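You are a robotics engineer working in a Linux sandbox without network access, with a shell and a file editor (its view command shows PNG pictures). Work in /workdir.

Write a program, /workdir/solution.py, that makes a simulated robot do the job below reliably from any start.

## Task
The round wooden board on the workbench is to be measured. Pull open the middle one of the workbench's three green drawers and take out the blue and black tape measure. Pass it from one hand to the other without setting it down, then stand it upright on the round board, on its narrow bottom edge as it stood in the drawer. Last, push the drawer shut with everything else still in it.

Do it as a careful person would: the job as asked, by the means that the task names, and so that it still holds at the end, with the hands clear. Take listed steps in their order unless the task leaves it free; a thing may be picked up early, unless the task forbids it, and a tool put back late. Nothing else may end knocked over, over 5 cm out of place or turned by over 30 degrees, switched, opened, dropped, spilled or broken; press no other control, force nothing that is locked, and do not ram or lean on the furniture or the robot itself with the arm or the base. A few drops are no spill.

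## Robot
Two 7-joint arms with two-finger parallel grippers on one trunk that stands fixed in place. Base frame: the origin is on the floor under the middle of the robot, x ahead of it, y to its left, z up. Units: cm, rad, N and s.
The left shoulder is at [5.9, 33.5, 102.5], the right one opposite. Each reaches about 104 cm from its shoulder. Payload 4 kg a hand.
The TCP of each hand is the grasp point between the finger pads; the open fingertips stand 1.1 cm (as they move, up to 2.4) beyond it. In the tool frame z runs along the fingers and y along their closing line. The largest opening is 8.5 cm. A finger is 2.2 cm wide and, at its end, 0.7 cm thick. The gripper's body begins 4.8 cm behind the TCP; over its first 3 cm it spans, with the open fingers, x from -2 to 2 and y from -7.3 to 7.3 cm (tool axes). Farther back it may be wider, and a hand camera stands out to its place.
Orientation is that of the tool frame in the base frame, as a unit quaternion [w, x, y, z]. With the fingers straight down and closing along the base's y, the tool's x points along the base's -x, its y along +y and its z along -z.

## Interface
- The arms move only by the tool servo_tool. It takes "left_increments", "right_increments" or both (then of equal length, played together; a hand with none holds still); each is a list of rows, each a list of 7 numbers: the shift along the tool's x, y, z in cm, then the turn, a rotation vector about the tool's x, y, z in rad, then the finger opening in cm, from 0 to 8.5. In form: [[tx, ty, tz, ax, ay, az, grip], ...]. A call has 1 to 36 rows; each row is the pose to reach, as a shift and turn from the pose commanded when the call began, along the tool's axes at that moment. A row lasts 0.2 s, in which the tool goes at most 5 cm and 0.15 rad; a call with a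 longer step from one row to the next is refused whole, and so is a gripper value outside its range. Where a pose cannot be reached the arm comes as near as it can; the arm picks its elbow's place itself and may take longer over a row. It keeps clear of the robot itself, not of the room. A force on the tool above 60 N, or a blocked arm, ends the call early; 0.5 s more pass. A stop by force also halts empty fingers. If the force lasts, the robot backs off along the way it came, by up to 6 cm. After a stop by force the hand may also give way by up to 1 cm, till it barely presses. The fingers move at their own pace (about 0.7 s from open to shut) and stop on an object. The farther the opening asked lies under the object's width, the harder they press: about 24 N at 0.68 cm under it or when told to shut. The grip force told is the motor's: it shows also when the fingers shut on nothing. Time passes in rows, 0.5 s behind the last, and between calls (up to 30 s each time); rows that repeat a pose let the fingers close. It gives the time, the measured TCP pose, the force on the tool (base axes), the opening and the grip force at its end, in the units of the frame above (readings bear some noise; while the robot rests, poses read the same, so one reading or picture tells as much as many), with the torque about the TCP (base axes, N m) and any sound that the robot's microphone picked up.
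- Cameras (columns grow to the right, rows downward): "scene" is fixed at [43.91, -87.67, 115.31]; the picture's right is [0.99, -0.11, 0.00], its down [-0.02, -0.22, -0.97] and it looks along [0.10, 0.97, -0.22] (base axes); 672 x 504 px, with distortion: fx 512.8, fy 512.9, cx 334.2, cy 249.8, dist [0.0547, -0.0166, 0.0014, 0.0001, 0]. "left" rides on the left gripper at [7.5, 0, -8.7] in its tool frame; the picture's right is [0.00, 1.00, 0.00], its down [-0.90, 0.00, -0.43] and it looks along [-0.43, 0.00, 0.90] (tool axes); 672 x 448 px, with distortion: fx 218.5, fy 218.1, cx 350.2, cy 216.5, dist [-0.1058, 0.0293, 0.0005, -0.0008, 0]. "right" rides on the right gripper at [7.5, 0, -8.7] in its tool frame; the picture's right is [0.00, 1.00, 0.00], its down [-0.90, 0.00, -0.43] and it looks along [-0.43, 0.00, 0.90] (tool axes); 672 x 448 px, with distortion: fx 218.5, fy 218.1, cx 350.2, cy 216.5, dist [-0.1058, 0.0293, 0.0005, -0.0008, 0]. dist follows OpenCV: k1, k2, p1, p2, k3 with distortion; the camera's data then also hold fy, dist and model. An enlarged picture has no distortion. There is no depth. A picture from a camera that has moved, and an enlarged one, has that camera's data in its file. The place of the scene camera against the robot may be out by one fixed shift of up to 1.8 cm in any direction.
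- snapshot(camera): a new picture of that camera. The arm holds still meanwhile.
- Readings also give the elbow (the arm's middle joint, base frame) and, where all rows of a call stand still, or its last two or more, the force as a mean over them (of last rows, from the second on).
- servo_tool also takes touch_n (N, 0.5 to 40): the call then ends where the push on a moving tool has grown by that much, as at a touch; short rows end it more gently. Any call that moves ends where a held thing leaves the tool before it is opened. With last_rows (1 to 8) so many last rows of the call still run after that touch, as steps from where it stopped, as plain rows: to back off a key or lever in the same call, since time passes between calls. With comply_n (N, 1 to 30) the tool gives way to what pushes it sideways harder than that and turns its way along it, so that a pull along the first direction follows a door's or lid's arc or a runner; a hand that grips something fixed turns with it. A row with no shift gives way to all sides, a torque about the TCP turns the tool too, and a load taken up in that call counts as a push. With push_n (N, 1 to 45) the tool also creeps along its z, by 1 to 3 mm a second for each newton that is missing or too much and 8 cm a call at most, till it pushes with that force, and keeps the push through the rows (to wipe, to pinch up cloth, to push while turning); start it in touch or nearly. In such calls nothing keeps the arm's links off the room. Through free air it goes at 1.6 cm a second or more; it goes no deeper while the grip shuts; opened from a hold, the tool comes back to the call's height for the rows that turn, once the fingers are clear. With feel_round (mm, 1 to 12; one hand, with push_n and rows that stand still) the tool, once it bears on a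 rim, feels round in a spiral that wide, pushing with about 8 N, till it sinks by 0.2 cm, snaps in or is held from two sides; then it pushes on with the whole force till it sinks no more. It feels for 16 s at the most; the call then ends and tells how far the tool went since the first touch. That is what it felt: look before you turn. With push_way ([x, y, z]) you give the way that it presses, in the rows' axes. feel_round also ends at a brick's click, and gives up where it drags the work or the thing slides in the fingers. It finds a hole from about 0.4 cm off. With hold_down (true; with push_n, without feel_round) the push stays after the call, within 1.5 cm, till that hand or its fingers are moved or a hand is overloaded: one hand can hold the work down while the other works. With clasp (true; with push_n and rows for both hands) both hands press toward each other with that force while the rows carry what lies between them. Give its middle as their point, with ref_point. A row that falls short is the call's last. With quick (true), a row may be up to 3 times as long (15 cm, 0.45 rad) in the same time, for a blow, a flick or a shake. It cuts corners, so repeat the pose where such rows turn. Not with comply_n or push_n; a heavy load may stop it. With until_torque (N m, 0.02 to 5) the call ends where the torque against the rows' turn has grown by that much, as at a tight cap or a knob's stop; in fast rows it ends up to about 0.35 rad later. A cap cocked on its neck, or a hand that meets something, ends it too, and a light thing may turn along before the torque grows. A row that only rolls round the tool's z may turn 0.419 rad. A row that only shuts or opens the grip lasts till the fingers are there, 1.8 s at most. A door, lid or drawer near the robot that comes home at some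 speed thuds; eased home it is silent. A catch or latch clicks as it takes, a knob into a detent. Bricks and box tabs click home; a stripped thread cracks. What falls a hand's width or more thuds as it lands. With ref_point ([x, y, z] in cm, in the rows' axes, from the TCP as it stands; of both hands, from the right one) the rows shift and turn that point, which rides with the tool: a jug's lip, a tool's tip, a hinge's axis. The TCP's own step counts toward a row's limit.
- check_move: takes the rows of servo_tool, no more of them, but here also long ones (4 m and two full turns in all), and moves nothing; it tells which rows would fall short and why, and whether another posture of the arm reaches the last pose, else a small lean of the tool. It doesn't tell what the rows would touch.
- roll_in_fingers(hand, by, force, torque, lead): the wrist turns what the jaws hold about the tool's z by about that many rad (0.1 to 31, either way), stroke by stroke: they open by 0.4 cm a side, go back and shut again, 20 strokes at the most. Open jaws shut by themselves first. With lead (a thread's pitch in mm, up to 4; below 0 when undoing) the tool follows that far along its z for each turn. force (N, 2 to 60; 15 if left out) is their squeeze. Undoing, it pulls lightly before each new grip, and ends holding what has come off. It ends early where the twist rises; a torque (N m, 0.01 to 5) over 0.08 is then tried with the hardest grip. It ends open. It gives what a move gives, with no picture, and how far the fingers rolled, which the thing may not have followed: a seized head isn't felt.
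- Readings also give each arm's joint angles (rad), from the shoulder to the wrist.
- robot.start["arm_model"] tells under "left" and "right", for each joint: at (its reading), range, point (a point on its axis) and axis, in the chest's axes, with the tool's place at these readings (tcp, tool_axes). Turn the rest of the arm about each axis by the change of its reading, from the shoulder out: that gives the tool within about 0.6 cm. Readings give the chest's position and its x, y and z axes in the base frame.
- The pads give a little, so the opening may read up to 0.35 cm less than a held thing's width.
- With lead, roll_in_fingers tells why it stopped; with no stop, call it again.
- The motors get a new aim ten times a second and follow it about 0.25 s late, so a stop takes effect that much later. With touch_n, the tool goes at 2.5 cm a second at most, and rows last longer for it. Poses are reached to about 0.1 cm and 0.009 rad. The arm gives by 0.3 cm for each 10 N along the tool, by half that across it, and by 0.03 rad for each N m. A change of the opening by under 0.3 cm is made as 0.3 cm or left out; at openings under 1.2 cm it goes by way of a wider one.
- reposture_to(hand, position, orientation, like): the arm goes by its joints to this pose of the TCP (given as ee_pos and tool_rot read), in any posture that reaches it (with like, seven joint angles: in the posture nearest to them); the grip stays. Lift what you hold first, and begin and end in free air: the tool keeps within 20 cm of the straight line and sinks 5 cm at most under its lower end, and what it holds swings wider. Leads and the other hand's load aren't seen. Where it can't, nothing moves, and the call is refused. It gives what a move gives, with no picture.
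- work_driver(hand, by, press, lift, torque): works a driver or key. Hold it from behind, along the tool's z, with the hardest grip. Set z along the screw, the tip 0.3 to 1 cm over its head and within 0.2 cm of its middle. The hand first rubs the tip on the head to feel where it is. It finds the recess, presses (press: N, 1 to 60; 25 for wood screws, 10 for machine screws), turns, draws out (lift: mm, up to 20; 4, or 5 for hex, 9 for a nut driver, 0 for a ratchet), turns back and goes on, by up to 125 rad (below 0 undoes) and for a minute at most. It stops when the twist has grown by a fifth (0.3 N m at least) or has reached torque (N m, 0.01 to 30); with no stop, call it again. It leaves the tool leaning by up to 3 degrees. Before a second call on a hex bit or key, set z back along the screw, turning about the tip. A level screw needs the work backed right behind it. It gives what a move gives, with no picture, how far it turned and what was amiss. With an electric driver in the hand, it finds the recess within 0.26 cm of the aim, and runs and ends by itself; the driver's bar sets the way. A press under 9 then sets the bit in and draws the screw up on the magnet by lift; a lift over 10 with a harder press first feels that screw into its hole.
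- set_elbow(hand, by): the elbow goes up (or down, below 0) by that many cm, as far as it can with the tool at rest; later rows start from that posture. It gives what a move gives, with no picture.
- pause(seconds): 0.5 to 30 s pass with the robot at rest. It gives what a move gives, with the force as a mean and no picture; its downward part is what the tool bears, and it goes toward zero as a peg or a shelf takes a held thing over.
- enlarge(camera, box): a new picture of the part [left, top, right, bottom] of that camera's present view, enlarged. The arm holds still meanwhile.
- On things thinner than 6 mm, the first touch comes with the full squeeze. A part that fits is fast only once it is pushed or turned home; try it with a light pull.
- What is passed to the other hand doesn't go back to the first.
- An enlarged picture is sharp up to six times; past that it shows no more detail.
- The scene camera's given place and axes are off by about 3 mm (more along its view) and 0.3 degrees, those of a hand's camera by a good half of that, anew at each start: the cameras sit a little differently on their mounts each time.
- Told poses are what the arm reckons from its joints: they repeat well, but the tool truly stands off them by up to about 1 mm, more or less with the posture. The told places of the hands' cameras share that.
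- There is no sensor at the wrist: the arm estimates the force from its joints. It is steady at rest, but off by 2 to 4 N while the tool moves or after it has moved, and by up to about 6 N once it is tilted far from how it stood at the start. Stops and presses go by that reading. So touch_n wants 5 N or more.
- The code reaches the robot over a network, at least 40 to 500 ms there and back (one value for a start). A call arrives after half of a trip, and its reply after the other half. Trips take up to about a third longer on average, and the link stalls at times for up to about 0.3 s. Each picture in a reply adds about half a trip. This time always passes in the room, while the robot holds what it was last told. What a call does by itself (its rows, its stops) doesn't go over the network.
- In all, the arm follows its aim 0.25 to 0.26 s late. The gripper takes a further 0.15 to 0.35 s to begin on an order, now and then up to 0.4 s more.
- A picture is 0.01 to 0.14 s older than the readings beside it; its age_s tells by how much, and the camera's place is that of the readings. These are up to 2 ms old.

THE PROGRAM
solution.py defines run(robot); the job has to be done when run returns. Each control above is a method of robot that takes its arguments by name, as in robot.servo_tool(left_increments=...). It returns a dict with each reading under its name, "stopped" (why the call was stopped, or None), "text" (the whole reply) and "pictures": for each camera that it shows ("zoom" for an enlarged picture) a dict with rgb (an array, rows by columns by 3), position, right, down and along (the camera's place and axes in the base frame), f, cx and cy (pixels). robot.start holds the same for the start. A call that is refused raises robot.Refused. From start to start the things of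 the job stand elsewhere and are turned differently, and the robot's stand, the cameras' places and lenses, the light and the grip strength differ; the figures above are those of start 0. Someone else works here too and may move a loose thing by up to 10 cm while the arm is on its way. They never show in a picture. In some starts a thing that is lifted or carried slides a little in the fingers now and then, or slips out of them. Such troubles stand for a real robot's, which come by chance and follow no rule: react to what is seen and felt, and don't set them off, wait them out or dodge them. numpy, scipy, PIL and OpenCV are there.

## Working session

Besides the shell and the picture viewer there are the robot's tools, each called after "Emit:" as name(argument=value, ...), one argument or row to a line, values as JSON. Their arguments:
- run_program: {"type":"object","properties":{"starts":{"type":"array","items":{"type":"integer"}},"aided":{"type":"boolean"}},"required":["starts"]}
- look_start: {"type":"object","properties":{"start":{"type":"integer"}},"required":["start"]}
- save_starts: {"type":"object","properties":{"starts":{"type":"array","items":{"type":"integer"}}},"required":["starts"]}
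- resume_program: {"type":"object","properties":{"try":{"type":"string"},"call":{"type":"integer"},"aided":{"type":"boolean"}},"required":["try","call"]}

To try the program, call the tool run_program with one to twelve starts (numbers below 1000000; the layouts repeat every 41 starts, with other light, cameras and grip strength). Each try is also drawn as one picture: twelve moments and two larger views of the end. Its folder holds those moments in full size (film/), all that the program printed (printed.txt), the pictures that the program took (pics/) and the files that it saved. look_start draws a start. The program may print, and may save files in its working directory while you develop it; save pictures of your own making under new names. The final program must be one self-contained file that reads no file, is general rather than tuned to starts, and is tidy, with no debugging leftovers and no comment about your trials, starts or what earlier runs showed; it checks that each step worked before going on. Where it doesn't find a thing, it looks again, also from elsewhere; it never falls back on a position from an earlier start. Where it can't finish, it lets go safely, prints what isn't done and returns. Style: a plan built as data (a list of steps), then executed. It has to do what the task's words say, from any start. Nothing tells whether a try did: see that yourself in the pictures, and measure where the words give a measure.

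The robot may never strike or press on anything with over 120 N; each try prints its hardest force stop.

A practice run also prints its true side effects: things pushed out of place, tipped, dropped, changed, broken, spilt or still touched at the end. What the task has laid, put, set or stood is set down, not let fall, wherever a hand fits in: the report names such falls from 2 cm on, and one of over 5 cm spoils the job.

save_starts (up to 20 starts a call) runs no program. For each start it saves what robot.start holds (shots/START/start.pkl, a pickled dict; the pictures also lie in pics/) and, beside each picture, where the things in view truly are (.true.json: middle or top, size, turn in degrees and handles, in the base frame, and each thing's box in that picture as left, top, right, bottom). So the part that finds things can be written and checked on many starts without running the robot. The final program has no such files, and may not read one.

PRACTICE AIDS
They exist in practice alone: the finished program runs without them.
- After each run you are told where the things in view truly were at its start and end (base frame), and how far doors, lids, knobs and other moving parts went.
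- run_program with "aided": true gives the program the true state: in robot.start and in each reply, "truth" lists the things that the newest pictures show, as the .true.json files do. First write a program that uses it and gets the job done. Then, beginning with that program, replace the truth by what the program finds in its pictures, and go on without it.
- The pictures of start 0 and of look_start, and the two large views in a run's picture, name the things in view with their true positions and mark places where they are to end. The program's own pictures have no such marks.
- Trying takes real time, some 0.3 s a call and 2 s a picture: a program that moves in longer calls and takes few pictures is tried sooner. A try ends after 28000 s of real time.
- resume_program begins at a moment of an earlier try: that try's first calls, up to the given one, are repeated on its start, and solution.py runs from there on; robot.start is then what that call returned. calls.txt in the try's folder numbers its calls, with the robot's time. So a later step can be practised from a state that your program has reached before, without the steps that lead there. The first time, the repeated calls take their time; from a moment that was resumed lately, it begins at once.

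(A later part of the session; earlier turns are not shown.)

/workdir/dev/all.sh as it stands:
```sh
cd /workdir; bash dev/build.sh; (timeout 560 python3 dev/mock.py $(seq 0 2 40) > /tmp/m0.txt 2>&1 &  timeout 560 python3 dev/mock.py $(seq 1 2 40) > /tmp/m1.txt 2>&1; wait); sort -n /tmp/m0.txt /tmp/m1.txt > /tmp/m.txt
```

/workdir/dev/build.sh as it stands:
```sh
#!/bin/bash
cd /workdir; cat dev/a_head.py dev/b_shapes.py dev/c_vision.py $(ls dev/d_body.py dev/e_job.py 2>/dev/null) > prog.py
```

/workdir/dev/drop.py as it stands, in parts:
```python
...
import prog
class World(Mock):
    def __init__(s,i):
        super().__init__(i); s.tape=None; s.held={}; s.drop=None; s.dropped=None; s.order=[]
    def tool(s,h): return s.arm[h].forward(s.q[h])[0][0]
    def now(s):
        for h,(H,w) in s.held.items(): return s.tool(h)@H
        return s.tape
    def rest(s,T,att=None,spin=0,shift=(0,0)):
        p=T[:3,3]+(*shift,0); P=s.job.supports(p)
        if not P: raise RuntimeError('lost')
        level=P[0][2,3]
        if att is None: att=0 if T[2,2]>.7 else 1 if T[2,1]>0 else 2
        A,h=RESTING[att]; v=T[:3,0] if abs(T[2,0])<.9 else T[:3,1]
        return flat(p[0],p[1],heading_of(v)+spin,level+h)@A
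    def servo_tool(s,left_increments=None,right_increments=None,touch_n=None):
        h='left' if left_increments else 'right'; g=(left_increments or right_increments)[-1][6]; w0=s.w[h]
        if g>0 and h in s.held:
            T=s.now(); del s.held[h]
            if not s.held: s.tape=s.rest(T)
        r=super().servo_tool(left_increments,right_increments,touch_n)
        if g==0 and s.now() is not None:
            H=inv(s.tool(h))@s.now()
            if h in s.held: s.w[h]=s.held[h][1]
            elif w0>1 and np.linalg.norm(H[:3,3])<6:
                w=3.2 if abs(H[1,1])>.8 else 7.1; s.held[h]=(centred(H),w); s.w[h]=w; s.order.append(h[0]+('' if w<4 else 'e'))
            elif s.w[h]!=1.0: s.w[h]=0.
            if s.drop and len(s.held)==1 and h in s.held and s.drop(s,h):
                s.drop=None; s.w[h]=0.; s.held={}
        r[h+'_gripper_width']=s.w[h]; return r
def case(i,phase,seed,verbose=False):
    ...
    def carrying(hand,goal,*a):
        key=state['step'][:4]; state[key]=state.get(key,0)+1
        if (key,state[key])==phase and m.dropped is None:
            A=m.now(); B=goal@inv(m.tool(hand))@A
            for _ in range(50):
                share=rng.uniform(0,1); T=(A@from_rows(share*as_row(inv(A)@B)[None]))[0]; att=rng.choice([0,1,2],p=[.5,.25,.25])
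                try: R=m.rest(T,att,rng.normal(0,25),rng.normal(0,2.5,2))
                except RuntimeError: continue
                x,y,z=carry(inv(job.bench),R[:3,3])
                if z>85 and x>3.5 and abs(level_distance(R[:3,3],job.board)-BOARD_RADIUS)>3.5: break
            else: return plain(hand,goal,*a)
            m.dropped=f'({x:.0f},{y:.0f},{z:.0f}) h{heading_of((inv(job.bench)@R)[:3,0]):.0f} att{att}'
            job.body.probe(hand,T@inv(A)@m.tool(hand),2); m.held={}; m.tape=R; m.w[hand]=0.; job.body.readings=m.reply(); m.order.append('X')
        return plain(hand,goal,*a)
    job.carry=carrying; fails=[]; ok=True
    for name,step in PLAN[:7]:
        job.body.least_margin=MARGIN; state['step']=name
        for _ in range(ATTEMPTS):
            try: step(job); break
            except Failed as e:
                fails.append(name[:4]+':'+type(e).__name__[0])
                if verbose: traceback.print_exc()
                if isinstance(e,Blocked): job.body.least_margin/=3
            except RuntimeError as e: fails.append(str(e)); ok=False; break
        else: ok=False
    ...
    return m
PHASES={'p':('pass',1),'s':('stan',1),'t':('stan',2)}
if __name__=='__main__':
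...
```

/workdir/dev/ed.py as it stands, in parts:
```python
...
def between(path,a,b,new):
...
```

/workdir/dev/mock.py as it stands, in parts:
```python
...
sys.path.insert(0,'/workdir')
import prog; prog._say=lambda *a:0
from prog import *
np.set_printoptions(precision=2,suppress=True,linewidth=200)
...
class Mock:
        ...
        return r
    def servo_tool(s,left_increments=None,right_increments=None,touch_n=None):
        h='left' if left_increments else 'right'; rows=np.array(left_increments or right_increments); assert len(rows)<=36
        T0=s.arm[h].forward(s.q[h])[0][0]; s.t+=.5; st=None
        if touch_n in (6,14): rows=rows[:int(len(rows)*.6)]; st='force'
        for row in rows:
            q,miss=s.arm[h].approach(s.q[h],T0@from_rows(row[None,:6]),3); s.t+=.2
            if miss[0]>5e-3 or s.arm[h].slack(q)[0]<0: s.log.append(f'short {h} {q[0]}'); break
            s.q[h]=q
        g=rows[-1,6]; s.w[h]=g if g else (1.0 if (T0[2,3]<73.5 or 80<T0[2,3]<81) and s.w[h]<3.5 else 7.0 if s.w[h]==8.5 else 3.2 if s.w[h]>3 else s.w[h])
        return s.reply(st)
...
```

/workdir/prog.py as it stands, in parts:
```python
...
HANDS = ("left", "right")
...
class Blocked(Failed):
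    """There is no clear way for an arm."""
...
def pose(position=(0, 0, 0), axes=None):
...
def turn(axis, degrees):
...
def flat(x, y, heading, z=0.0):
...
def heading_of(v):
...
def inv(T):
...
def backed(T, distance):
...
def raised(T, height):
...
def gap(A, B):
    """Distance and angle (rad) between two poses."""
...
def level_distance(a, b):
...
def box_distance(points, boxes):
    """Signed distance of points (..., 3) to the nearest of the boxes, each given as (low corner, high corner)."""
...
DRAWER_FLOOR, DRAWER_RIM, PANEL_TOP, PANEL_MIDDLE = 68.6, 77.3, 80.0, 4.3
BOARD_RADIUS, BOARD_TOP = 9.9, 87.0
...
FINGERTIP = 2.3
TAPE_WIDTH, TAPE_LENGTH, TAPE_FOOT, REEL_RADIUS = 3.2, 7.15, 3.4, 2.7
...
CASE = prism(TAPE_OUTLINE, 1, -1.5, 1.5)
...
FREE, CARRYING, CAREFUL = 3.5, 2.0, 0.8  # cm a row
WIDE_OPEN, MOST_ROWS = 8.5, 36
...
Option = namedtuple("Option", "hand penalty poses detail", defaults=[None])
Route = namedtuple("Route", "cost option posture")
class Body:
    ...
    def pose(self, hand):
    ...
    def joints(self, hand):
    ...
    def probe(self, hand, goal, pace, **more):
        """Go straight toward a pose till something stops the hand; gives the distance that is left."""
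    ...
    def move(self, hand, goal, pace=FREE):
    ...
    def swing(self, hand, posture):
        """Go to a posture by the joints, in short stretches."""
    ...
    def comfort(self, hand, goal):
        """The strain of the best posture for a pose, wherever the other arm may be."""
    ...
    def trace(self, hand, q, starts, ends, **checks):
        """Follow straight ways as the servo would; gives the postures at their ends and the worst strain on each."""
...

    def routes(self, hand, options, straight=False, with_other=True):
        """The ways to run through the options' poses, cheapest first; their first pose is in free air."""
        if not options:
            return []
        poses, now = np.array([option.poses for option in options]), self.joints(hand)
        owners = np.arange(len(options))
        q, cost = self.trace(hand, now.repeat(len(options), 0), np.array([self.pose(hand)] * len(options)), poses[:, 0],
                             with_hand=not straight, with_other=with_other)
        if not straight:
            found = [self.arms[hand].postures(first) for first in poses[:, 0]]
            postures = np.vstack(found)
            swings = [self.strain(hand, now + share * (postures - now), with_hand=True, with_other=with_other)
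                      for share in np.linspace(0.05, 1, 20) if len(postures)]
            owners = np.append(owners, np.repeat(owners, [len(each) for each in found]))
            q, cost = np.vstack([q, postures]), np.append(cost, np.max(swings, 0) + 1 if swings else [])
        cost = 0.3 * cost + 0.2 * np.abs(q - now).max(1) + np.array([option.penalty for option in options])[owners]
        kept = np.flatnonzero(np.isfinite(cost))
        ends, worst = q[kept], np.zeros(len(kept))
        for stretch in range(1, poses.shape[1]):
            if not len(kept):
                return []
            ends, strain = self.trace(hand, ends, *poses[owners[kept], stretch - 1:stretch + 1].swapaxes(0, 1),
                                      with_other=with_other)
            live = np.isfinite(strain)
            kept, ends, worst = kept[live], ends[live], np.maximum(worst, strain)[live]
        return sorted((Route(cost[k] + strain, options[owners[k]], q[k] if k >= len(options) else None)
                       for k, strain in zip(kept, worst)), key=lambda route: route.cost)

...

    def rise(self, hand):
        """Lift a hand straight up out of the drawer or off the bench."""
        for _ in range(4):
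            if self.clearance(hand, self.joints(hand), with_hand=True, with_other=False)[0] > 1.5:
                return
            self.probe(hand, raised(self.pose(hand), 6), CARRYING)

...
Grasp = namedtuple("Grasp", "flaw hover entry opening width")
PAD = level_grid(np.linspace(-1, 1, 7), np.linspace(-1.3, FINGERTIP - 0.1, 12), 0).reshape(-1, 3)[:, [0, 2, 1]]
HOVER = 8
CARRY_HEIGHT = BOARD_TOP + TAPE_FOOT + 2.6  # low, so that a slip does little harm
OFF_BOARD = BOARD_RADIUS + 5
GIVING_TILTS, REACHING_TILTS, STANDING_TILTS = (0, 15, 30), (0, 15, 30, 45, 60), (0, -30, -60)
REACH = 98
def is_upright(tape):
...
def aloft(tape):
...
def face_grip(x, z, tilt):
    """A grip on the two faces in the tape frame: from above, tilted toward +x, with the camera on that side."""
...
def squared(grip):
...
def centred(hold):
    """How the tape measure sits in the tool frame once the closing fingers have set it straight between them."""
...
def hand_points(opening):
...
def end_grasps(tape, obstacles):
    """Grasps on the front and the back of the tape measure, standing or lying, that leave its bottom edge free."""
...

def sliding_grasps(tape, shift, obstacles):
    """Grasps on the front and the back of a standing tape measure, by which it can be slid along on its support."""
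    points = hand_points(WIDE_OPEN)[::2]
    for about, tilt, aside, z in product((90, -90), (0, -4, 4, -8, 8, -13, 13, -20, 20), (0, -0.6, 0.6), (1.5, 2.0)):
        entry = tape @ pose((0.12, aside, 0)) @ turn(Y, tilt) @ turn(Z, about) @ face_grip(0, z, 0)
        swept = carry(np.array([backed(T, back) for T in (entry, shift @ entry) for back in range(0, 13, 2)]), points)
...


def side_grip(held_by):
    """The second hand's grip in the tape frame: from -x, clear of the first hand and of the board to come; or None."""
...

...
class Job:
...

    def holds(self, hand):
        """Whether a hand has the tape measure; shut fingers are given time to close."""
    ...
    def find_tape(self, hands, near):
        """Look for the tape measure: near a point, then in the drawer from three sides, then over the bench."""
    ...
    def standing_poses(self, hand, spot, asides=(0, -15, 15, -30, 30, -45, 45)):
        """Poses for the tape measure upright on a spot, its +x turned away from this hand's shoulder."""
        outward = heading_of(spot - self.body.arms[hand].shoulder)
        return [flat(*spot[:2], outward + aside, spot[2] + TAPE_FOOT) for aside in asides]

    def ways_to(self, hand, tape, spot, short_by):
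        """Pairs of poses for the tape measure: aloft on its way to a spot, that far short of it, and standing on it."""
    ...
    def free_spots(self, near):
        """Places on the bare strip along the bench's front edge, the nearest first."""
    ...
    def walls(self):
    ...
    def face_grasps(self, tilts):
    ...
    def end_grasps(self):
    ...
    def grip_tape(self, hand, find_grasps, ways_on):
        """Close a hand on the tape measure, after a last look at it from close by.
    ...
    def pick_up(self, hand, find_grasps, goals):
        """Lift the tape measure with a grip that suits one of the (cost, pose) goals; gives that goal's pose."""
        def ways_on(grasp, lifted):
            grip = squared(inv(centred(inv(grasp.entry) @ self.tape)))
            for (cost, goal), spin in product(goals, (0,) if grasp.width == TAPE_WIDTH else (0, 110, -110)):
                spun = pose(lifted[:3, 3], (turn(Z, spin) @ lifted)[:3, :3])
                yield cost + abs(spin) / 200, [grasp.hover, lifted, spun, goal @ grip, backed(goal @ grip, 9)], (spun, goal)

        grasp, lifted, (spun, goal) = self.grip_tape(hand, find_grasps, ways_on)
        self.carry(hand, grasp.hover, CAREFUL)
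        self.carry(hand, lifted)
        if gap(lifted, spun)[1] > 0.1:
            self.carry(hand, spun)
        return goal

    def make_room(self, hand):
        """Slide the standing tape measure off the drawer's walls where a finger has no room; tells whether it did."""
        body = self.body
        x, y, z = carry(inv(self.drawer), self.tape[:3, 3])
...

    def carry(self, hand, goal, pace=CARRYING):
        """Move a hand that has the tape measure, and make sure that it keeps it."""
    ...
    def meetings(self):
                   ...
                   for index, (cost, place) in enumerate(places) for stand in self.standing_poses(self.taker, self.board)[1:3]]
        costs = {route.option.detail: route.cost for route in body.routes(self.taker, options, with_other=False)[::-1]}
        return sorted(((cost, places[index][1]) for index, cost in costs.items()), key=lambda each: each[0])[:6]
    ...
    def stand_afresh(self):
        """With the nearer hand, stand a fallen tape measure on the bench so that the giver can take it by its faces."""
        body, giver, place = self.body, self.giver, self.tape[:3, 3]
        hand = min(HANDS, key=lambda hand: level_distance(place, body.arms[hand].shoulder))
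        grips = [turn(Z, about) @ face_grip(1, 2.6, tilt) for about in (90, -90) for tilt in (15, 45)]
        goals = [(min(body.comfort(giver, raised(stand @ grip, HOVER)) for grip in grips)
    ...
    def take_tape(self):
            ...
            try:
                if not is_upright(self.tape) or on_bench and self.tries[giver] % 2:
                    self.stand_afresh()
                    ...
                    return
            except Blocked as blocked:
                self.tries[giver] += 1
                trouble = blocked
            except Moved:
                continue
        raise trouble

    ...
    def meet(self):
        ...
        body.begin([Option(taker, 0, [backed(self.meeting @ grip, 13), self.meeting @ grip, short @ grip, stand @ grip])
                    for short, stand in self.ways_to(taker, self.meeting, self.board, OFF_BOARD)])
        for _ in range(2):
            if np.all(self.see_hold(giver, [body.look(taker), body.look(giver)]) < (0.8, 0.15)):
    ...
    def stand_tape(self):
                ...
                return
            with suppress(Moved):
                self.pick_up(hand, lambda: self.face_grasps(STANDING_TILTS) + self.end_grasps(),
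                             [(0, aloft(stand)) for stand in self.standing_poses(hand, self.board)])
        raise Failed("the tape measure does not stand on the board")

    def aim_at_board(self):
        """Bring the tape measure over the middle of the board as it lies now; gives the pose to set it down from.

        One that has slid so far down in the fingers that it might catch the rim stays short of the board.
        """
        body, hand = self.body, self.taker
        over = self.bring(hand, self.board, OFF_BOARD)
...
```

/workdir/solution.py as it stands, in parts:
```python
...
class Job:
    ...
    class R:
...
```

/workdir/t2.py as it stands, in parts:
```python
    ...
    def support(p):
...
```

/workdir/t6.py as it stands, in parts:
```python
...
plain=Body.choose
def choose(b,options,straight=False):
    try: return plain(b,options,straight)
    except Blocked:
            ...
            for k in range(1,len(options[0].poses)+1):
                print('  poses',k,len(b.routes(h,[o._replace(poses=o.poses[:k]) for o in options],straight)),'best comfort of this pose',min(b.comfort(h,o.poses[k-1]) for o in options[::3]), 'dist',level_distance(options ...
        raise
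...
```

```bash
cd /workdir; python3 - <<'E'
import sys; sys.path.insert(0,'dev'); from ed import *
between(B,"    def routes(self, hand, options","    def rise(self, hand):",'''    def routes(self, hand, options, straight=False, shared=np.inf):
        """The ways to run through the options' poses, cheapest first.

        The first pose is in free air and is reached straight or by a swing of the joints. The other arm is taken to
        stay where it is for so many of the poses as are shared.
        """
        if not options:
            return []
        poses, now = np.array([option.poses for option in options]), self.joints(hand)
        owners = np.arange(len(options))
        q, cost = self.trace(hand, now.repeat(len(options), 0), np.array([self.pose(hand)] * len(options)), poses[:, 0],
                             with_hand=not straight, with_other=shared > 0)
        if not straight:
            found = [self.arms[hand].postures(first) for first in poses[:, 0]]
            postures = np.vstack(found)
            swings = [self.strain(hand, now + share * (postures - now), with_hand=True, with_other=shared > 0)
                      for share in np.linspace(0.05, 1, 20) if len(postures)]
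            owners = np.append(owners, np.repeat(owners, [len(each) for each in found]))
            q, cost = np.vstack([q, postures]), np.append(cost, np.max(swings, 0) + 1 if swings else [])
        cost = 0.3 * cost + 0.2 * np.abs(q - now).max(1) + np.array([option.penalty for option in options])[owners]
        kept = np.flatnonzero(np.isfinite(cost))
        ends, worst = q[kept], np.zeros(len(kept))
        for stretch in range(1, poses.shape[1]):
            if not len(kept):
                return []
            ends, strain = self.trace(hand, ends, *poses[owners[kept], stretch - 1:stretch + 1].swapaxes(0, 1),
                                      with_other=shared > stretch)
            live = np.isfinite(strain)
            kept, ends, worst = kept[live], ends[live], np.maximum(worst, strain)[live]
        return sorted((Route(cost[k] + strain, options[owners[k]], q[k] if k >= len(options) else None)
                       for k, strain in zip(kept, worst)), key=lambda route: route.cost)

    def choose(self, options, **terms):
        """The routes of both hands through the options, cheapest first."""
        routes = [route for hand in HANDS
                  for route in self.routes(hand, [option for option in options if option.hand == hand], **terms)]
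        if not routes:
            raise Blocked("no clear way for the arm")
        return sorted(routes, key=lambda route: route.cost)

    def begin(self, options, **terms):
        """Take a hand to the first pose of the option that suits it best; gives that option."""
        for skipped in (0, 3, 6):
            _, option, posture = self.choose(options, **terms)[:skipped + 1][-1]
            with suppress(self.robot.Refused):
                if posture is None:
                    self.move(option.hand, option.poses[0])
                else:
                    self.swing(option.hand, posture)
                return option
        raise Blocked("the arm finds no way")

''')
between(J,"def sliding_grasps(","def side_grip(",'''def leeway(poses, opening, obstacles):
    """How near a hand comes to the obstacles at any of these poses."""
    points = carry(np.array(poses), hand_points(opening)[::2])
    return min(box_distance(carry(inv(frame), points), boxes).min() for frame, boxes in obstacles)


def sliding_grasps(tape, shift, obstacles):
    """Grasps on the front and the back of a standing tape measure, by which it can be slid along on its support."""
    for about, tilt, aside, z in product((90, -90), (0, -4, 4, -8, 8, -13, 13, -20, 20), (0, -0.6, 0.6), (1.5, 2.0)):
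        entry = tape @ pose((0.12, aside, 0)) @ turn(Y, tilt) @ turn(Z, about) @ face_grip(0, z, 0)
        way = [backed(T, back) for T in (entry, shift @ entry) for back in range(0, 13, 2)]
        room = leeway(way, WIDE_OPEN, obstacles)
        if room > 0.15:
            flaw = 0.5 / room + abs(tilt) / 15 + abs(aside) + z
            yield Grasp(flaw, backed(entry, 12), entry, WIDE_OPEN, TAPE_LENGTH - 0.2)


def nudges(place, target, spin, obstacles):
    """Costs and poses for fingertips on a lying tape measure that slide it to a target, then turn it by up to a spin."""
    for heading, lean, share in product(range(0, 360, 30), (0, 25, 50), (1, 0.7, 0.4, 0)):
        tips = backed(face_grip(0, TAPE_WIDTH / 2, -lean), FINGERTIP)
        stops = [(place, 0), *((target, part * share * spin) for part in (0, 0.33, 0.67, 1))]
        poses = [flat(*point[:2], heading + angle, place[2]) @ tips for point, angle in stops]
        if leeway(poses, NUDGING, obstacles) > 0.3:
            yield lean / 25 + (1 - share) * abs(spin) / 15, poses


''')
sub(J,[("HOVER = 8\n","HOVER = 8\nNUDGING = 3.0  # opening of fingers that press on a lying tape measure\n"),
("body.routes(self.taker, options, with_other=False)","body.routes(self.taker, options, shared=0)"),
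("""                    for short, stand in self.ways_to(taker, self.meeting, self.board, OFF_BOARD)])
""","""                    for short, stand in self.ways_to(taker, self.meeting, self.board, OFF_BOARD)], shared=2)
"""),
("""        outward = heading_of(spot - self.body.arms[hand].shoulder)
        return [flat(*spot[:2], outward + aside, spot[2] + TAPE_FOOT) for aside in asides]
""","""        shoulder = self.body.arms[hand].shoulder
        short = np.clip(level_distance(spot, shoulder) - (REACH - 3), 0, 5)
        middle = flat(*spot[:2], heading_of(spot - shoulder), spot[2] + TAPE_FOOT) @ pose(-short * X)
        return [middle @ turn(Z, aside) for aside in asides]
"""),
("""        def ways_on(grasp, lifted):
            grip = squared(inv(centred(inv(grasp.entry) @ self.tape)))
            for (cost, goal), spin in product(goals, (0,) if grasp.width == TAPE_WIDTH else (0, 110, -110)):
                spun = pose(lifted[:3, 3], (turn(Z, spin) @ lifted)[:3, :3])
                yield cost + abs(spin) / 200, [grasp.hover, lifted, spun, goal @ grip, backed(goal @ grip, 9)], (spun, goal)

        grasp, lifted, (spun, goal) = self.grip_tape(hand, find_grasps, ways_on)
        self.carry(hand, grasp.hover, CAREFUL)
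        self.carry(hand, lifted)
        if gap(lifted, spun)[1] > 0.1:
            self.carry(hand, spun)
        return goal
""","""        def ways_on(grasp, lifted):
            grip = squared(inv(centred(inv(grasp.entry) @ self.tape)))
            lifted = raised(lifted, climb_needed - (lifted - grasp.entry)[2, 3])
            for (cost, goal), spin in product(goals, (0,) if grasp.width == TAPE_WIDTH else (0, 110, -110)):
                spun = pose(lifted[:3, 3], (turn(Z, spin) @ lifted)[:3, :3])
                poses = [raised(grasp.entry, min(climb_needed, HOVER)), lifted, spun, goal @ grip, backed(goal @ grip, 9)]
                yield cost + abs(spin) / 200, poses, (lifted, spun, goal)

        climb_needed = CARRY_HEIGHT - self.tape[2, 3]
        grasp, _, turns = self.grip_tape(hand, find_grasps, ways_on)
        self.carry(hand, raised(grasp.entry, min(climb_needed, HOVER)), CAREFUL)
        for T in turns[:2]:
            if np.any(gap(self.body.pose(hand), T) > (0.7, 0.1)):
                self.carry(hand, T)
        return turns[2]
"""),
("""    def carry(self, hand, goal, pace=CARRYING):""",'''    def nudge(self, hand):
        """With the fingertips, slide a lying tape measure into the open and turn it so that this hand can stand it up."""
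        body, place = self.body, self.tape[:3, 3]
        x, y, z = carry(inv(self.drawer), place)
        if z < PANEL_TOP:
            target = carry(self.drawer, (max(x, 14.5), np.clip(y, -8, 8), z))
            facing = -np.sign(y) * self.drawer[:3, 1]
        else:
            target = place if level_distance(place, self.board) < BOARD_RADIUS - 2 else self.free_spots(place)[0]
            facing = body.arms[hand].shoulder - target
        spin = (heading_of(facing) - heading_of(self.tape[:3, 2]) + 180) % 360 - 180
        over = max(CARRY_HEIGHT - z, HOVER)
        above, first, *way, _ = body.begin([Option(hand, cost, [raised(poses[0], over), *poses, raised(poses[-1], over)])
                                            for cost, poses in nudges(place, target, spin, self.walls())]).poses
        body.orders[hand] = NUDGING
        body.move(hand, raised(first, 2.5), CAREFUL)
        self.tape = None
        if body.probe(hand, raised(first, -1.5), 0.12, touch_n=6) > 0.3:
            for goal in way:
                body.probe(hand, raised(goal, (body.pose(hand) - goal)[2, 3]), NUDGE_PACE, push_n=10,
                           push_way=(-body.pose(hand)[2, :3]).tolist())
        body.probe(hand, raised(body.pose(hand), over), CARRYING)
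        self.find_tape([hand], target)

    def carry(self, hand, goal, pace=CARRYING):'''.replace("NUDGE_PACE","CAREFUL").replace("above, first, *way, _","_, first, *way, _")),
("""        hand = min(HANDS, key=lambda hand: level_distance(place, body.arms[hand].shoulder))
""","""        hand = min(HANDS, key=lambda hand: level_distance(place, body.arms[hand].shoulder) / 10
                   + min([20, *(body.comfort(hand, grasp.hover) for grasp in self.end_grasps())]))
"""),
('''"""With the nearer hand, stand a fallen''','''"""With the better placed hand, stand a fallen'''),
("""            except Blocked as blocked:
                self.tries[giver] += 1
                trouble = blocked
""","""            except Blocked as blocked:
                self.tries[giver] += 1
                trouble = blocked
                if self.lies():
                    self.nudge(self.giver)
"""),
("""            with suppress(Moved):
                self.pick_up(hand, lambda: self.face_grasps(STANDING_TILTS) + self.end_grasps(),
                             [(0, aloft(stand)) for stand in self.standing_poses(hand, self.board)])
""","""            try:
                self.pick_up(hand, lambda: self.face_grasps(STANDING_TILTS) + self.end_grasps(),
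                             [(0, aloft(stand)) for stand in self.standing_poses(hand, self.board)])
            except Moved:
                continue
            except Blocked:
                if not self.lies():
                    raise
                self.nudge(hand)
"""),
("""    def holds(self, hand):""","""    def lies(self):
        return self.tape is not None and not is_upright(self.tape)

    def holds(self, hand):"""),
("if not is_upright(self.tape) or on_bench and","if self.lies() or on_bench and"),
])
sub('dev/mock.py',[("touch_n=None):\n        h='left' if left_increments else 'right'; rows","touch_n=None,**more):\n        h='left' if left_increments else 'right'; rows")])
E
bash dev/build.sh; sed -n '/def grip_tape/,/def make_room/p' prog.py
```

```text
    def grip_tape(self, hand, find_grasps, ways_on):
        """Close a hand on the tape measure, after a last look at it from close by.

        ways_on(grasp, lifted) gives the options that may follow a grasp. Gives the grasp, a pose in free air over it
        and the detail of the chosen option.
        """
        body, expected, options = self.body, self.tape, []
        grasps = sorted(find_grasps(), key=lambda grasp: grasp.flaw + body.comfort(hand, grasp.hover))
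        for grasp, back in product(grasps[:6], (0, 25)):
            rise = max(CARRY_HEIGHT - expected[2, 3] - (grasp.hover - grasp.entry)[2, 3], 1)
            lifted = body.leaned_back(hand, raised(grasp.hover, rise), back)
            options += [Option(hand, cost + grasp.flaw + back / 25, [lifted, grasp.hover, grasp.entry, *poses], detail)
                        for cost, poses, detail in ways_on(grasp, lifted)]
        _, _, (lifted, hover, planned, *_), detail = body.begin(options)
        body.orders[hand] = WIDE_OPEN
        body.move(hand, hover)
        seen = self.see_tape(body.look(hand), expected[:3, 3])
        grasps = [grasp for grasp in (find_grasps() if seen else []) if np.all(gap(grasp.entry, planned) < (2.5, 0.35))]
        if not grasps or is_upright(self.tape) != is_upright(expected):
            body.move(hand, lifted)
            raise Moved("the tape measure is not where it was seen")
        grasp = min(grasps, key=lambda grasp: grasp.flaw + 8 * gap(grasp.entry, planned)[1])
        body.orders[hand] = grasp.opening
        body.move(hand, grasp.hover, CAREFUL)
        body.move(hand, pose((grasp.hover + grasp.entry)[:3, 3] / 2, grasp.entry[:3, :3]), CAREFUL)
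        tape, self.tape = self.tape, None
        if body.probe(hand, grasp.entry, 0.3, touch_n=8) > 0.5 or abs(body.grip(hand, 0) - grasp.width) > 0.6:
            body.grip(hand, grasp.opening)
            body.move(hand, grasp.hover, CAREFUL)
            body.move(hand, lifted)
            raise Failed("the fingers missed the tape measure")
        self.hold = centred(inv(grasp.entry) @ tape)
        return grasp, lifted, detail

    def pick_up(self, hand, find_grasps, goals):
        """Lift the tape measure with a grip that suits one of the (cost, pose) goals; gives that goal's pose."""
        def ways_on(grasp, lifted):
            grip = squared(inv(centred(inv(grasp.entry) @ self.tape)))
            lifted = raised(lifted, climb_needed - (lifted - grasp.entry)[2, 3])
            for (cost, goal), spin in product(goals, (0,) if grasp.width == TAPE_WIDTH else (0, 110, -110)):
                spun = pose(lifted[:3, 3], (turn(Z, spin) @ lifted)[:3, :3])
                poses = [raised(grasp.entry, min(climb_needed, HOVER)), lifted, spun, goal @ grip, backed(goal @ grip, 9)]
                yield cost + abs(spin) / 200, poses, (lifted, spun, goal)

        climb_needed = CARRY_HEIGHT - self.tape[2, 3]
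        grasp, _, turns = self.grip_tape(hand, find_grasps, ways_on)
        self.carry(hand, raised(grasp.entry, min(climb_needed, HOVER)), CAREFUL)
        for T in turns[:2]:
            if np.any(gap(self.body.pose(hand), T) > (0.7, 0.1)):
                self.carry(hand, T)
        return turns[2]

    def make_room(self, hand):
```

```bash
cd /workdir; export OMP_NUM_THREADS=1 OPENBLAS_NUM_THREADS=1; python3 - <<'E'
import sys; sys.path.insert(0,'dev'); from ed import *
sub('dev/drop.py',[("""touch_n=None):
        h=""","""touch_n=None,**more):
        h="""),
("""        r=super().servo_tool(left_increments,right_increments,touch_n)
""","""        before=s.tool(h)
        r=super().servo_tool(left_increments,right_increments,touch_n)
        if more:
            s.tape=s.rest(s.tool(h)@inv(before)@s.tape)
            if s.order[-1]!='N'+h[0]: s.order.append('N'+h[0])
"""),
("att=rng.choice([0,1,2],p=[.5,.25,.25])","att=rng.choice([0,1,2],p=[.2,.4,.4])"),
("""                if z>85 and x>3.5""","""                if phase[0]=='take':
                    x0,y0,_=carry(inv(job.drawer),R[:3,3]); e=np.abs(carry(inv(job.drawer)@R,CASE)-(x0,y0,0)).max(0)
                    if z<80 and 6.2+e[0]<x0<20.8-e[0] and abs(y0)<15.9-e[1]: break
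                elif z>85 and x>3.5"""),
("PHASES={","PHASES={'k':('take',2),"),
("        state['step']=name","        state['step']=name") if 0 else ("class World(Mock):","class World(Mock): "),
])
E
cat > dev/drops.sh <<'E'
# usage: drops.sh phase seed
cd /workdir; export OMP_NUM_THREADS=1 OPENBLAS_NUM_THREADS=1; bash dev/build.sh
(timeout 570 python3 dev/drop.py $(for i in $(seq 0 2 40); do echo $i,$1,$2; done) > /tmp/d0.txt 2>&1 & timeout 570 python3 dev/drop.py $(for i in $(seq 1 2 40); do echo $i,$1,$2; done) > /tmp/d1.txt 2>&1; wait); sort -n /tmp/d0.txt /tmp/d1.txt | tee /tmp/drop_$1$2.txt | sed "s/('[a-z]*', [0-9])//" | cut -c1-150
E
bash dev/drops.sh k 0
```

```text
0  0 ok (-19,9,72) h120 att0 l X l r take:F n=54 cpu=12
1  0 ok (-13,11,70) h75 att2 l X Nl le r l take:F n=83 cpu=19
2  0 ok (-9,8,72) h17 att0 l X l r take:F n=58 cpu=13
3  0 ok (-11,7,70) h-159 att1 l X Nl le l r take:F n=83 cpu=17
4  0 ok (-16,8,70) h-113 att1 l X Nl le r l take:F n=86 cpu=19
5  0 ok (-19,9,72) h159 att0 l X l r take:F n=56 cpu=12
6  0 ok (-19,10,70) h163 att2 l X Nl le r l take:F n=85 cpu=19
7  0 ok (-12,10,72) h-49 att0 l X l r take:F n=55 cpu=13
8  0 ok (-14,-1,70) h57 att2 l X le l r take:F n=82 cpu=15
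9  0 ok (-18,7,70) h-171 att2 l X Nl le l r take:F n=81 cpu=20
10  0 ok (-12,8,70) h-109 att1 r X le l r take:F n=70 cpu=16
11  0 ok (-11,7,72) h117 att0 l X r l take:F n=58 cpu=15
12  0 ok (-14,-5,70) h60 att2 l X re l r take:F n=73 cpu=15
13  0 ok (-13,12,70) h85 att1 l X Nr re l r take:F n=85 cpu=16
14  0 ok (-18,12,72) h27 att0 l X l r take:F n=56 cpu=10
15  0 ok (-11,9,70) h104 att1 l X Nl le r l take:F n=81 cpu=19
16  0 ok (-11,7,70) h-159 att2 l X Nl le r l l l l take:F n=127 cpu=25
17  0 ok (-20,7,72) h125 att0 l X l r take:F n=55 cpu=12
18  0 ok (-11,9,70) h-54 att2 l X Nl le l r take:F n=83 cpu=19
19  0 ok (-19,12,70) h100 att2 l X Nl le r l take:F n=83 cpu=18
20  0 ok (-13,9,70) h16 att1 l X le l r take:F n=68 cpu=16
21  0 ok (-9,12,70) h-107 att2 l X Nl le r l take:F n=82 cpu=18
22  0 ok (-16,9,70) h-157 att2 le l X Nl le r l take:F n=94 cpu=22
23  0 ok (-13,10,70) h43 att1 l X le l r take:F n=72 cpu=14
24  0 ok (-15,11,70) h130 att1 l X Nl le r l take:F n=82 cpu=18
25  0 ok (-14,10,70) h119 att1 l X Nl le r l take:F n=82 cpu=19
26  0 ok (-8,-5,70) h-58 att1 r X le r l take:F n=78 cpu=13
27  0 ok (-13,9,72) h-144 att0 r X r l take:F n=55 cpu=12
28  0 ok (-15,12,70) h-174 att2 le l X le l r take:F n=93 cpu=19
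29  0 ok (-15,11,70) h121 att1 l X Nl le r l l l l l take:F stan:F n=153 cpu=30
30  0 ok (-15,11,70) h161 att1 l X Nl le r l take:F n=85 cpu=18
31  0 ok (-11,10,72) h-165 att0 l X l r take:F n=58 cpu=12
32  0 ok (-19,8,70) h-174 att2 le l X Nl le r l take:F n=102 cpu=22
33  0 ok (-15,8,70) h-84 att1 l X Nl le r l take:F n=84 cpu=19
34  0 ok None le l r  n=62 cpu=13
35  0 ok (-10,9,70) h17 att1 r X Nl le r l take:F n=82 cpu=21
36  0 ok (-13,11,70) h-13 att1 le l X Nl le l r take:F n=95 cpu=21
37  0 ok (-11,8,70) h15 att2 l X Nl le r l take:F n=81 cpu=20
38  0 ok (-10,10,72) h-47 att0 l X l r take:F n=56 cpu=14
39  0 ok (-13,10,72) h16 att0 l X l r take:F n=58 cpu=14
40  0 FAIL (-7,4,70) h-20 att2 l X Nl take:F take:B take:B take:B take:B take:B n=280 cpu=67
```

```bash
cd /workdir; export OMP_NUM_THREADS=1 OPENBLAS_NUM_THREADS=1; python3 - <<'E'
import sys; sys.path.insert(0,'dev'); from ed import *
sub('dev/mock.py',[("import prog; prog._say=lambda *a:0\n","import prog; prog._say=lambda *a:0; prog.fit_held=lambda v,t,h:h\n")])
sub(J,[("(max(x, 14.5), np.clip(y, -8, 8), z)","(14.3, np.clip(y, -8, 8), z)"),
("""        x, y, z = carry(inv(self.drawer), place)
        if z < PANEL_TOP:""","""        _, y, z = carry(inv(self.drawer), place)
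        if z < PANEL_TOP:""")])
E
bash dev/build.sh; python3 dev/drop.py 40,k,0 16,k,0 &  python3 dev/drop.py 29,k,0; wait;  bash dev/drops.sh s 0
```

```text
40 ('take', 2) 0 ok (-7,4,70) h-20 att2 l X Nl le r l take:F n=86 cpu=18
29 ('take', 2) 0 ok (-15,11,70) h121 att1 l X Nl le r l take:F n=93 cpu=19
16 ('take', 2) 0 ok (-11,7,70) h-159 att2 l X Nl le r l take:F n=82 cpu=19
0  0 ok (13,6,87) h-129 att1 l r X re stan:F n=57 cpu=11
1  0 ok (8,9,87) h70 att2 l r X re stan:F n=57 cpu=13
2  0 ok (9,12,87) h52 att1 l r X Nr re stan:F n=74 cpu=16
3  0 ok (10,-2,87) h95 att1 l r X re stan:F stan:B stan:B n=62 cpu=11
4  0 ok (9,-1,87) h73 att2 l r X re stan:F n=59 cpu=15
5  0 ok (17,-1,87) h-145 att2 l r X Nr re stan:F n=69 cpu=16
6  0 ok (12,2,87) h176 att1 l r X Nr re stan:F n=69 cpu=15
7  0 ok (21,-0,87) h17 att2 l r X Nr re stan:F n=72 cpu=17
8  0 ok (12,-8,87) h-148 att2 l r X re stan:F n=70 cpu=14
9  0 ok (20,-3,87) h173 att1 l r X Nr re stan:F n=71 cpu=15
10  0 ok (23,-19,87) h-14 att1 r l X Nl le stan:F n=70 cpu=14
11  0 ok (10,-2,87) h-66 att1 l r X re stan:F n=57 cpu=13
12  0 ok (13,14,87) h-85 att2 l r X Nr re stan:F n=81 cpu=16
13  0 ok (26,2,87) h-174 att2 l r X re stan:F n=61 cpu=14
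14  0 ok (12,-19,87) h-5 att1 l r X re stan:F n=60 cpu=11
15  0 ok (11,6,87) h-169 att2 l r X re stan:F n=59 cpu=14
16  0 ok (23,-1,87) h-104 att1 l r X re stan:F n=58 cpu=12
17  0 ok (8,-6,88) h172 att0 l r X r stan:F n=60 cpu=12
18  0 ok (16,10,87) h-117 att2 l r X Nr re stan:F n=76 cpu=17
19  0 ok (9,-11,87) h-116 att2 l r X Nr re stan:F n=72 cpu=17
20  0 ok (12,-0,87) h109 att1 l r X Nr re stan:F n=69 cpu=17
21  0 ok (17,-3,87) h0 att2 l r X Nr re stan:F n=67 cpu=17
22  0 ok (12,1,88) h-144 att0 le l r X r stan:F n=67 cpu=15
23  0 ok (9,-2,87) h21 att2 l r X Nr re stan:F n=71 cpu=16
24  0 ok (12,-2,87) h-137 att1 l r X Nr re stan:F n=67 cpu=17
25  0 ok (6,-1,88) h-112 att0 l r X r stan:F n=56 cpu=12
26  0 ok (20,-29,87) h-50 att1 r l X Nl le stan:F n=76 cpu=16
27  0 ok (19,-17,87) h-176 att1 r l X le stan:F n=59 cpu=13
28  0 ok (11,-4,87) h42 att2 le l r X re stan:F n=77 cpu=19
29  0 ok (10,11,87) h-98 att1 l r X re stan:F n=68 cpu=12
30  0 ok (10,-1,87) h-123 att1 l r X re stan:F n=56 cpu=14
31  0 ok (20,-4,88) h52 att0 l r X r stan:F n=59 cpu=12
32  0 ok (13,-3,87) h-101 att1 le l r X re stan:F n=78 cpu=18
33  0 ok (17,-8,87) h46 att1 l r X Nr re stan:F n=74 cpu=17
34  0 ok (11,14,87) h-26 att2 le l r X Nr re stan:F n=91 cpu=20
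35  0 ok (16,-18,87) h-43 att1 r l X le stan:F n=58 cpu=10
36  0 ok (13,22,87) h71 att1 le l r X Nr re stan:F n=79 cpu=19
37  0 ok (14,9,87) h39 att2 l r X Nr re stan:F n=65 cpu=17
38  0 ok (11,0,87) h85 att1 l r X Nr re stan:F n=71 cpu=17
39  0 ok (11,-5,87) h70 att1 l r X Nr re stan:F n=71 cpu=17
40  0 ok (22,-10,87) h176 att2 l r X re stan:F n=63 cpu=12Traceback (most recent call last):
  File "/workdir/dev/drop.py", line 69, in case
    try: step(job); break
         ~~~~^^^^^
  File "/workdir/prog.py", line 1409, in take_tape
    self.meeting = self.pick_up(giver, lambda: self.face_grasps(tilts), self.meetings())
                   ~~~~~~~~~~~~^^^^^^^^^^^^^^^^^^^^^^^^^^^^^^^^^^^^^^^^^^^^^^^^^^^^^^^^^
  File "/workdir/prog.py", line 1244, in pick_up
    self.carry(hand, T)
    ~~~~~~~~~~^^^^^^^^^
  File "/workdir/dev/drop.py", line 64, in carrying
    return plain(hand,goal,*a)
  File "/workdir/prog.py", line 1298, in carry
    raise Failed(f"the tape measure slipped from the {hand} hand")
prog.Failed: the tape measure slipped from the left hand
```

```bash
cd /workdir; bash dev/drops.sh p 0 | awk '{ $1=$1 } /FAIL|:B|short|lost|budget|Error/ {print} / ok /{n++} END{print n" ok"}'
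```

```text
14 0 ok (8,-1,88) h93 att0 l X le le le le le l r pass:F pass:B pass:B n=131 cpu=33
41 ok
```

```bash
cd /workdir; bash dev/drops.sh t 0 | awk '{ $1=$1 } /FAIL|:B|short|lost|budget|Error|Nr.*Nr|Nl.*Nl/ {print} / ok /{n++} END{print n" ok"}'; export OMP_NUM_THREADS=1; sed -i 's/def choose(b,options,straight=False):/def choose(b,options,**t):/; s/plain(b,options,straight)/plain(b,options,**t)/; s/for o in options\],straight))/for o in options],**t))/' t6.py; python3 t6.py 3,s,0
```

```text
10 0 FAIL (36,-12,89) h-24 att1 r l X Nl stan:F stan:F stan:F stan:F stan:F stan:F n=247 cpu=45
40 ok
BLOCKED in ['<module>', 'case', 'stand_tape', 'aim_at_board', 'bring'] 7
  poses 1 7 best comfort of this pose 1.7186456841691684 dist 74.0
  poses 2 0 best comfort of this pose inf dist 85.0
3 ('stan', 1) 0 FAIL (10,-2,87) h95 att1 l r X re stan:F stan:B n=52 cpu=11
```

```bash
cd /workdir; ls; ls dev; wc -l dev/[a-e]_*.py; cat dev/build.sh dev/dev.sh dev/inj.sh dev/all.sh dev/drops.sh
```

```text
dev
m.png
mont.py
pics
prog.py
runs
shots
solution.py
start0
summ.py
t.py
t10.py
t11.py
t12.py
t13.py
t2.py
t3.py
t4.py
t5.py
t6.py
t7.py
t8.py
t9.py
a_head.py
all.sh
b_shapes.py
bak1
bak2
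base.py
bot.py
build.sh
c_vision.py
d_body.py
dev.sh
drop.py
drops.sh
e1.py
e2.py
e_job.py
ed.py
inj.sh
inject.py
kin.py
mock.py
off.py
tapes.json
trailer.py
viz.py
  192 dev/a_head.py
   82 dev/b_shapes.py
  325 dev/c_vision.py
  205 dev/d_body.py
  756 dev/e_job.py
 1560 total
#!/bin/bash
cd /workdir; cat dev/a_head.py dev/b_shapes.py dev/c_vision.py $(ls dev/d_body.py dev/e_job.py 2>/dev/null) > prog.py
cd /workdir; bash dev/build.sh; cat prog.py dev/trailer.py > solution.py
# usage: bash dev/inj.sh '{start:[(step,count,lean)]}'
cd /workdir; bash dev/dev.sh; python3 - "$1" <<'P'
import sys,pickle
sc=eval(sys.argv[1]); m={round(pickle.load(open(f'shots/{i}/start.pkl','rb'))['left_ee_pos'][0]*100):v for i,v in sc.items()}
s=open('dev/inject.py').read().replace('SCENES = None',f'SCENES = {m}')
open('solution.py','a').write(s)
P
cd /workdir; bash dev/build.sh; (timeout 560 python3 dev/mock.py $(seq 0 2 40) > /tmp/m0.txt 2>&1 &  timeout 560 python3 dev/mock.py $(seq 1 2 40) > /tmp/m1.txt 2>&1; wait); sort -n /tmp/m0.txt /tmp/m1.txt > /tmp/m.txt
# usage: drops.sh phase seed
cd /workdir; export OMP_NUM_THREADS=1 OPENBLAS_NUM_THREADS=1; bash dev/build.sh
(timeout 570 python3 dev/drop.py $(for i in $(seq 0 2 40); do echo $i,$1,$2; done) > /tmp/d0.txt 2>&1 & timeout 570 python3 dev/drop.py $(for i in $(seq 1 2 40); do echo $i,$1,$2; done) > /tmp/d1.txt 2>&1; wait); sort -n /tmp/d0.txt /tmp/d1.txt | tee /tmp/drop_$1$2.txt | sed "s/('[a-z]*', [0-9])//" | cut -c1-150
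```

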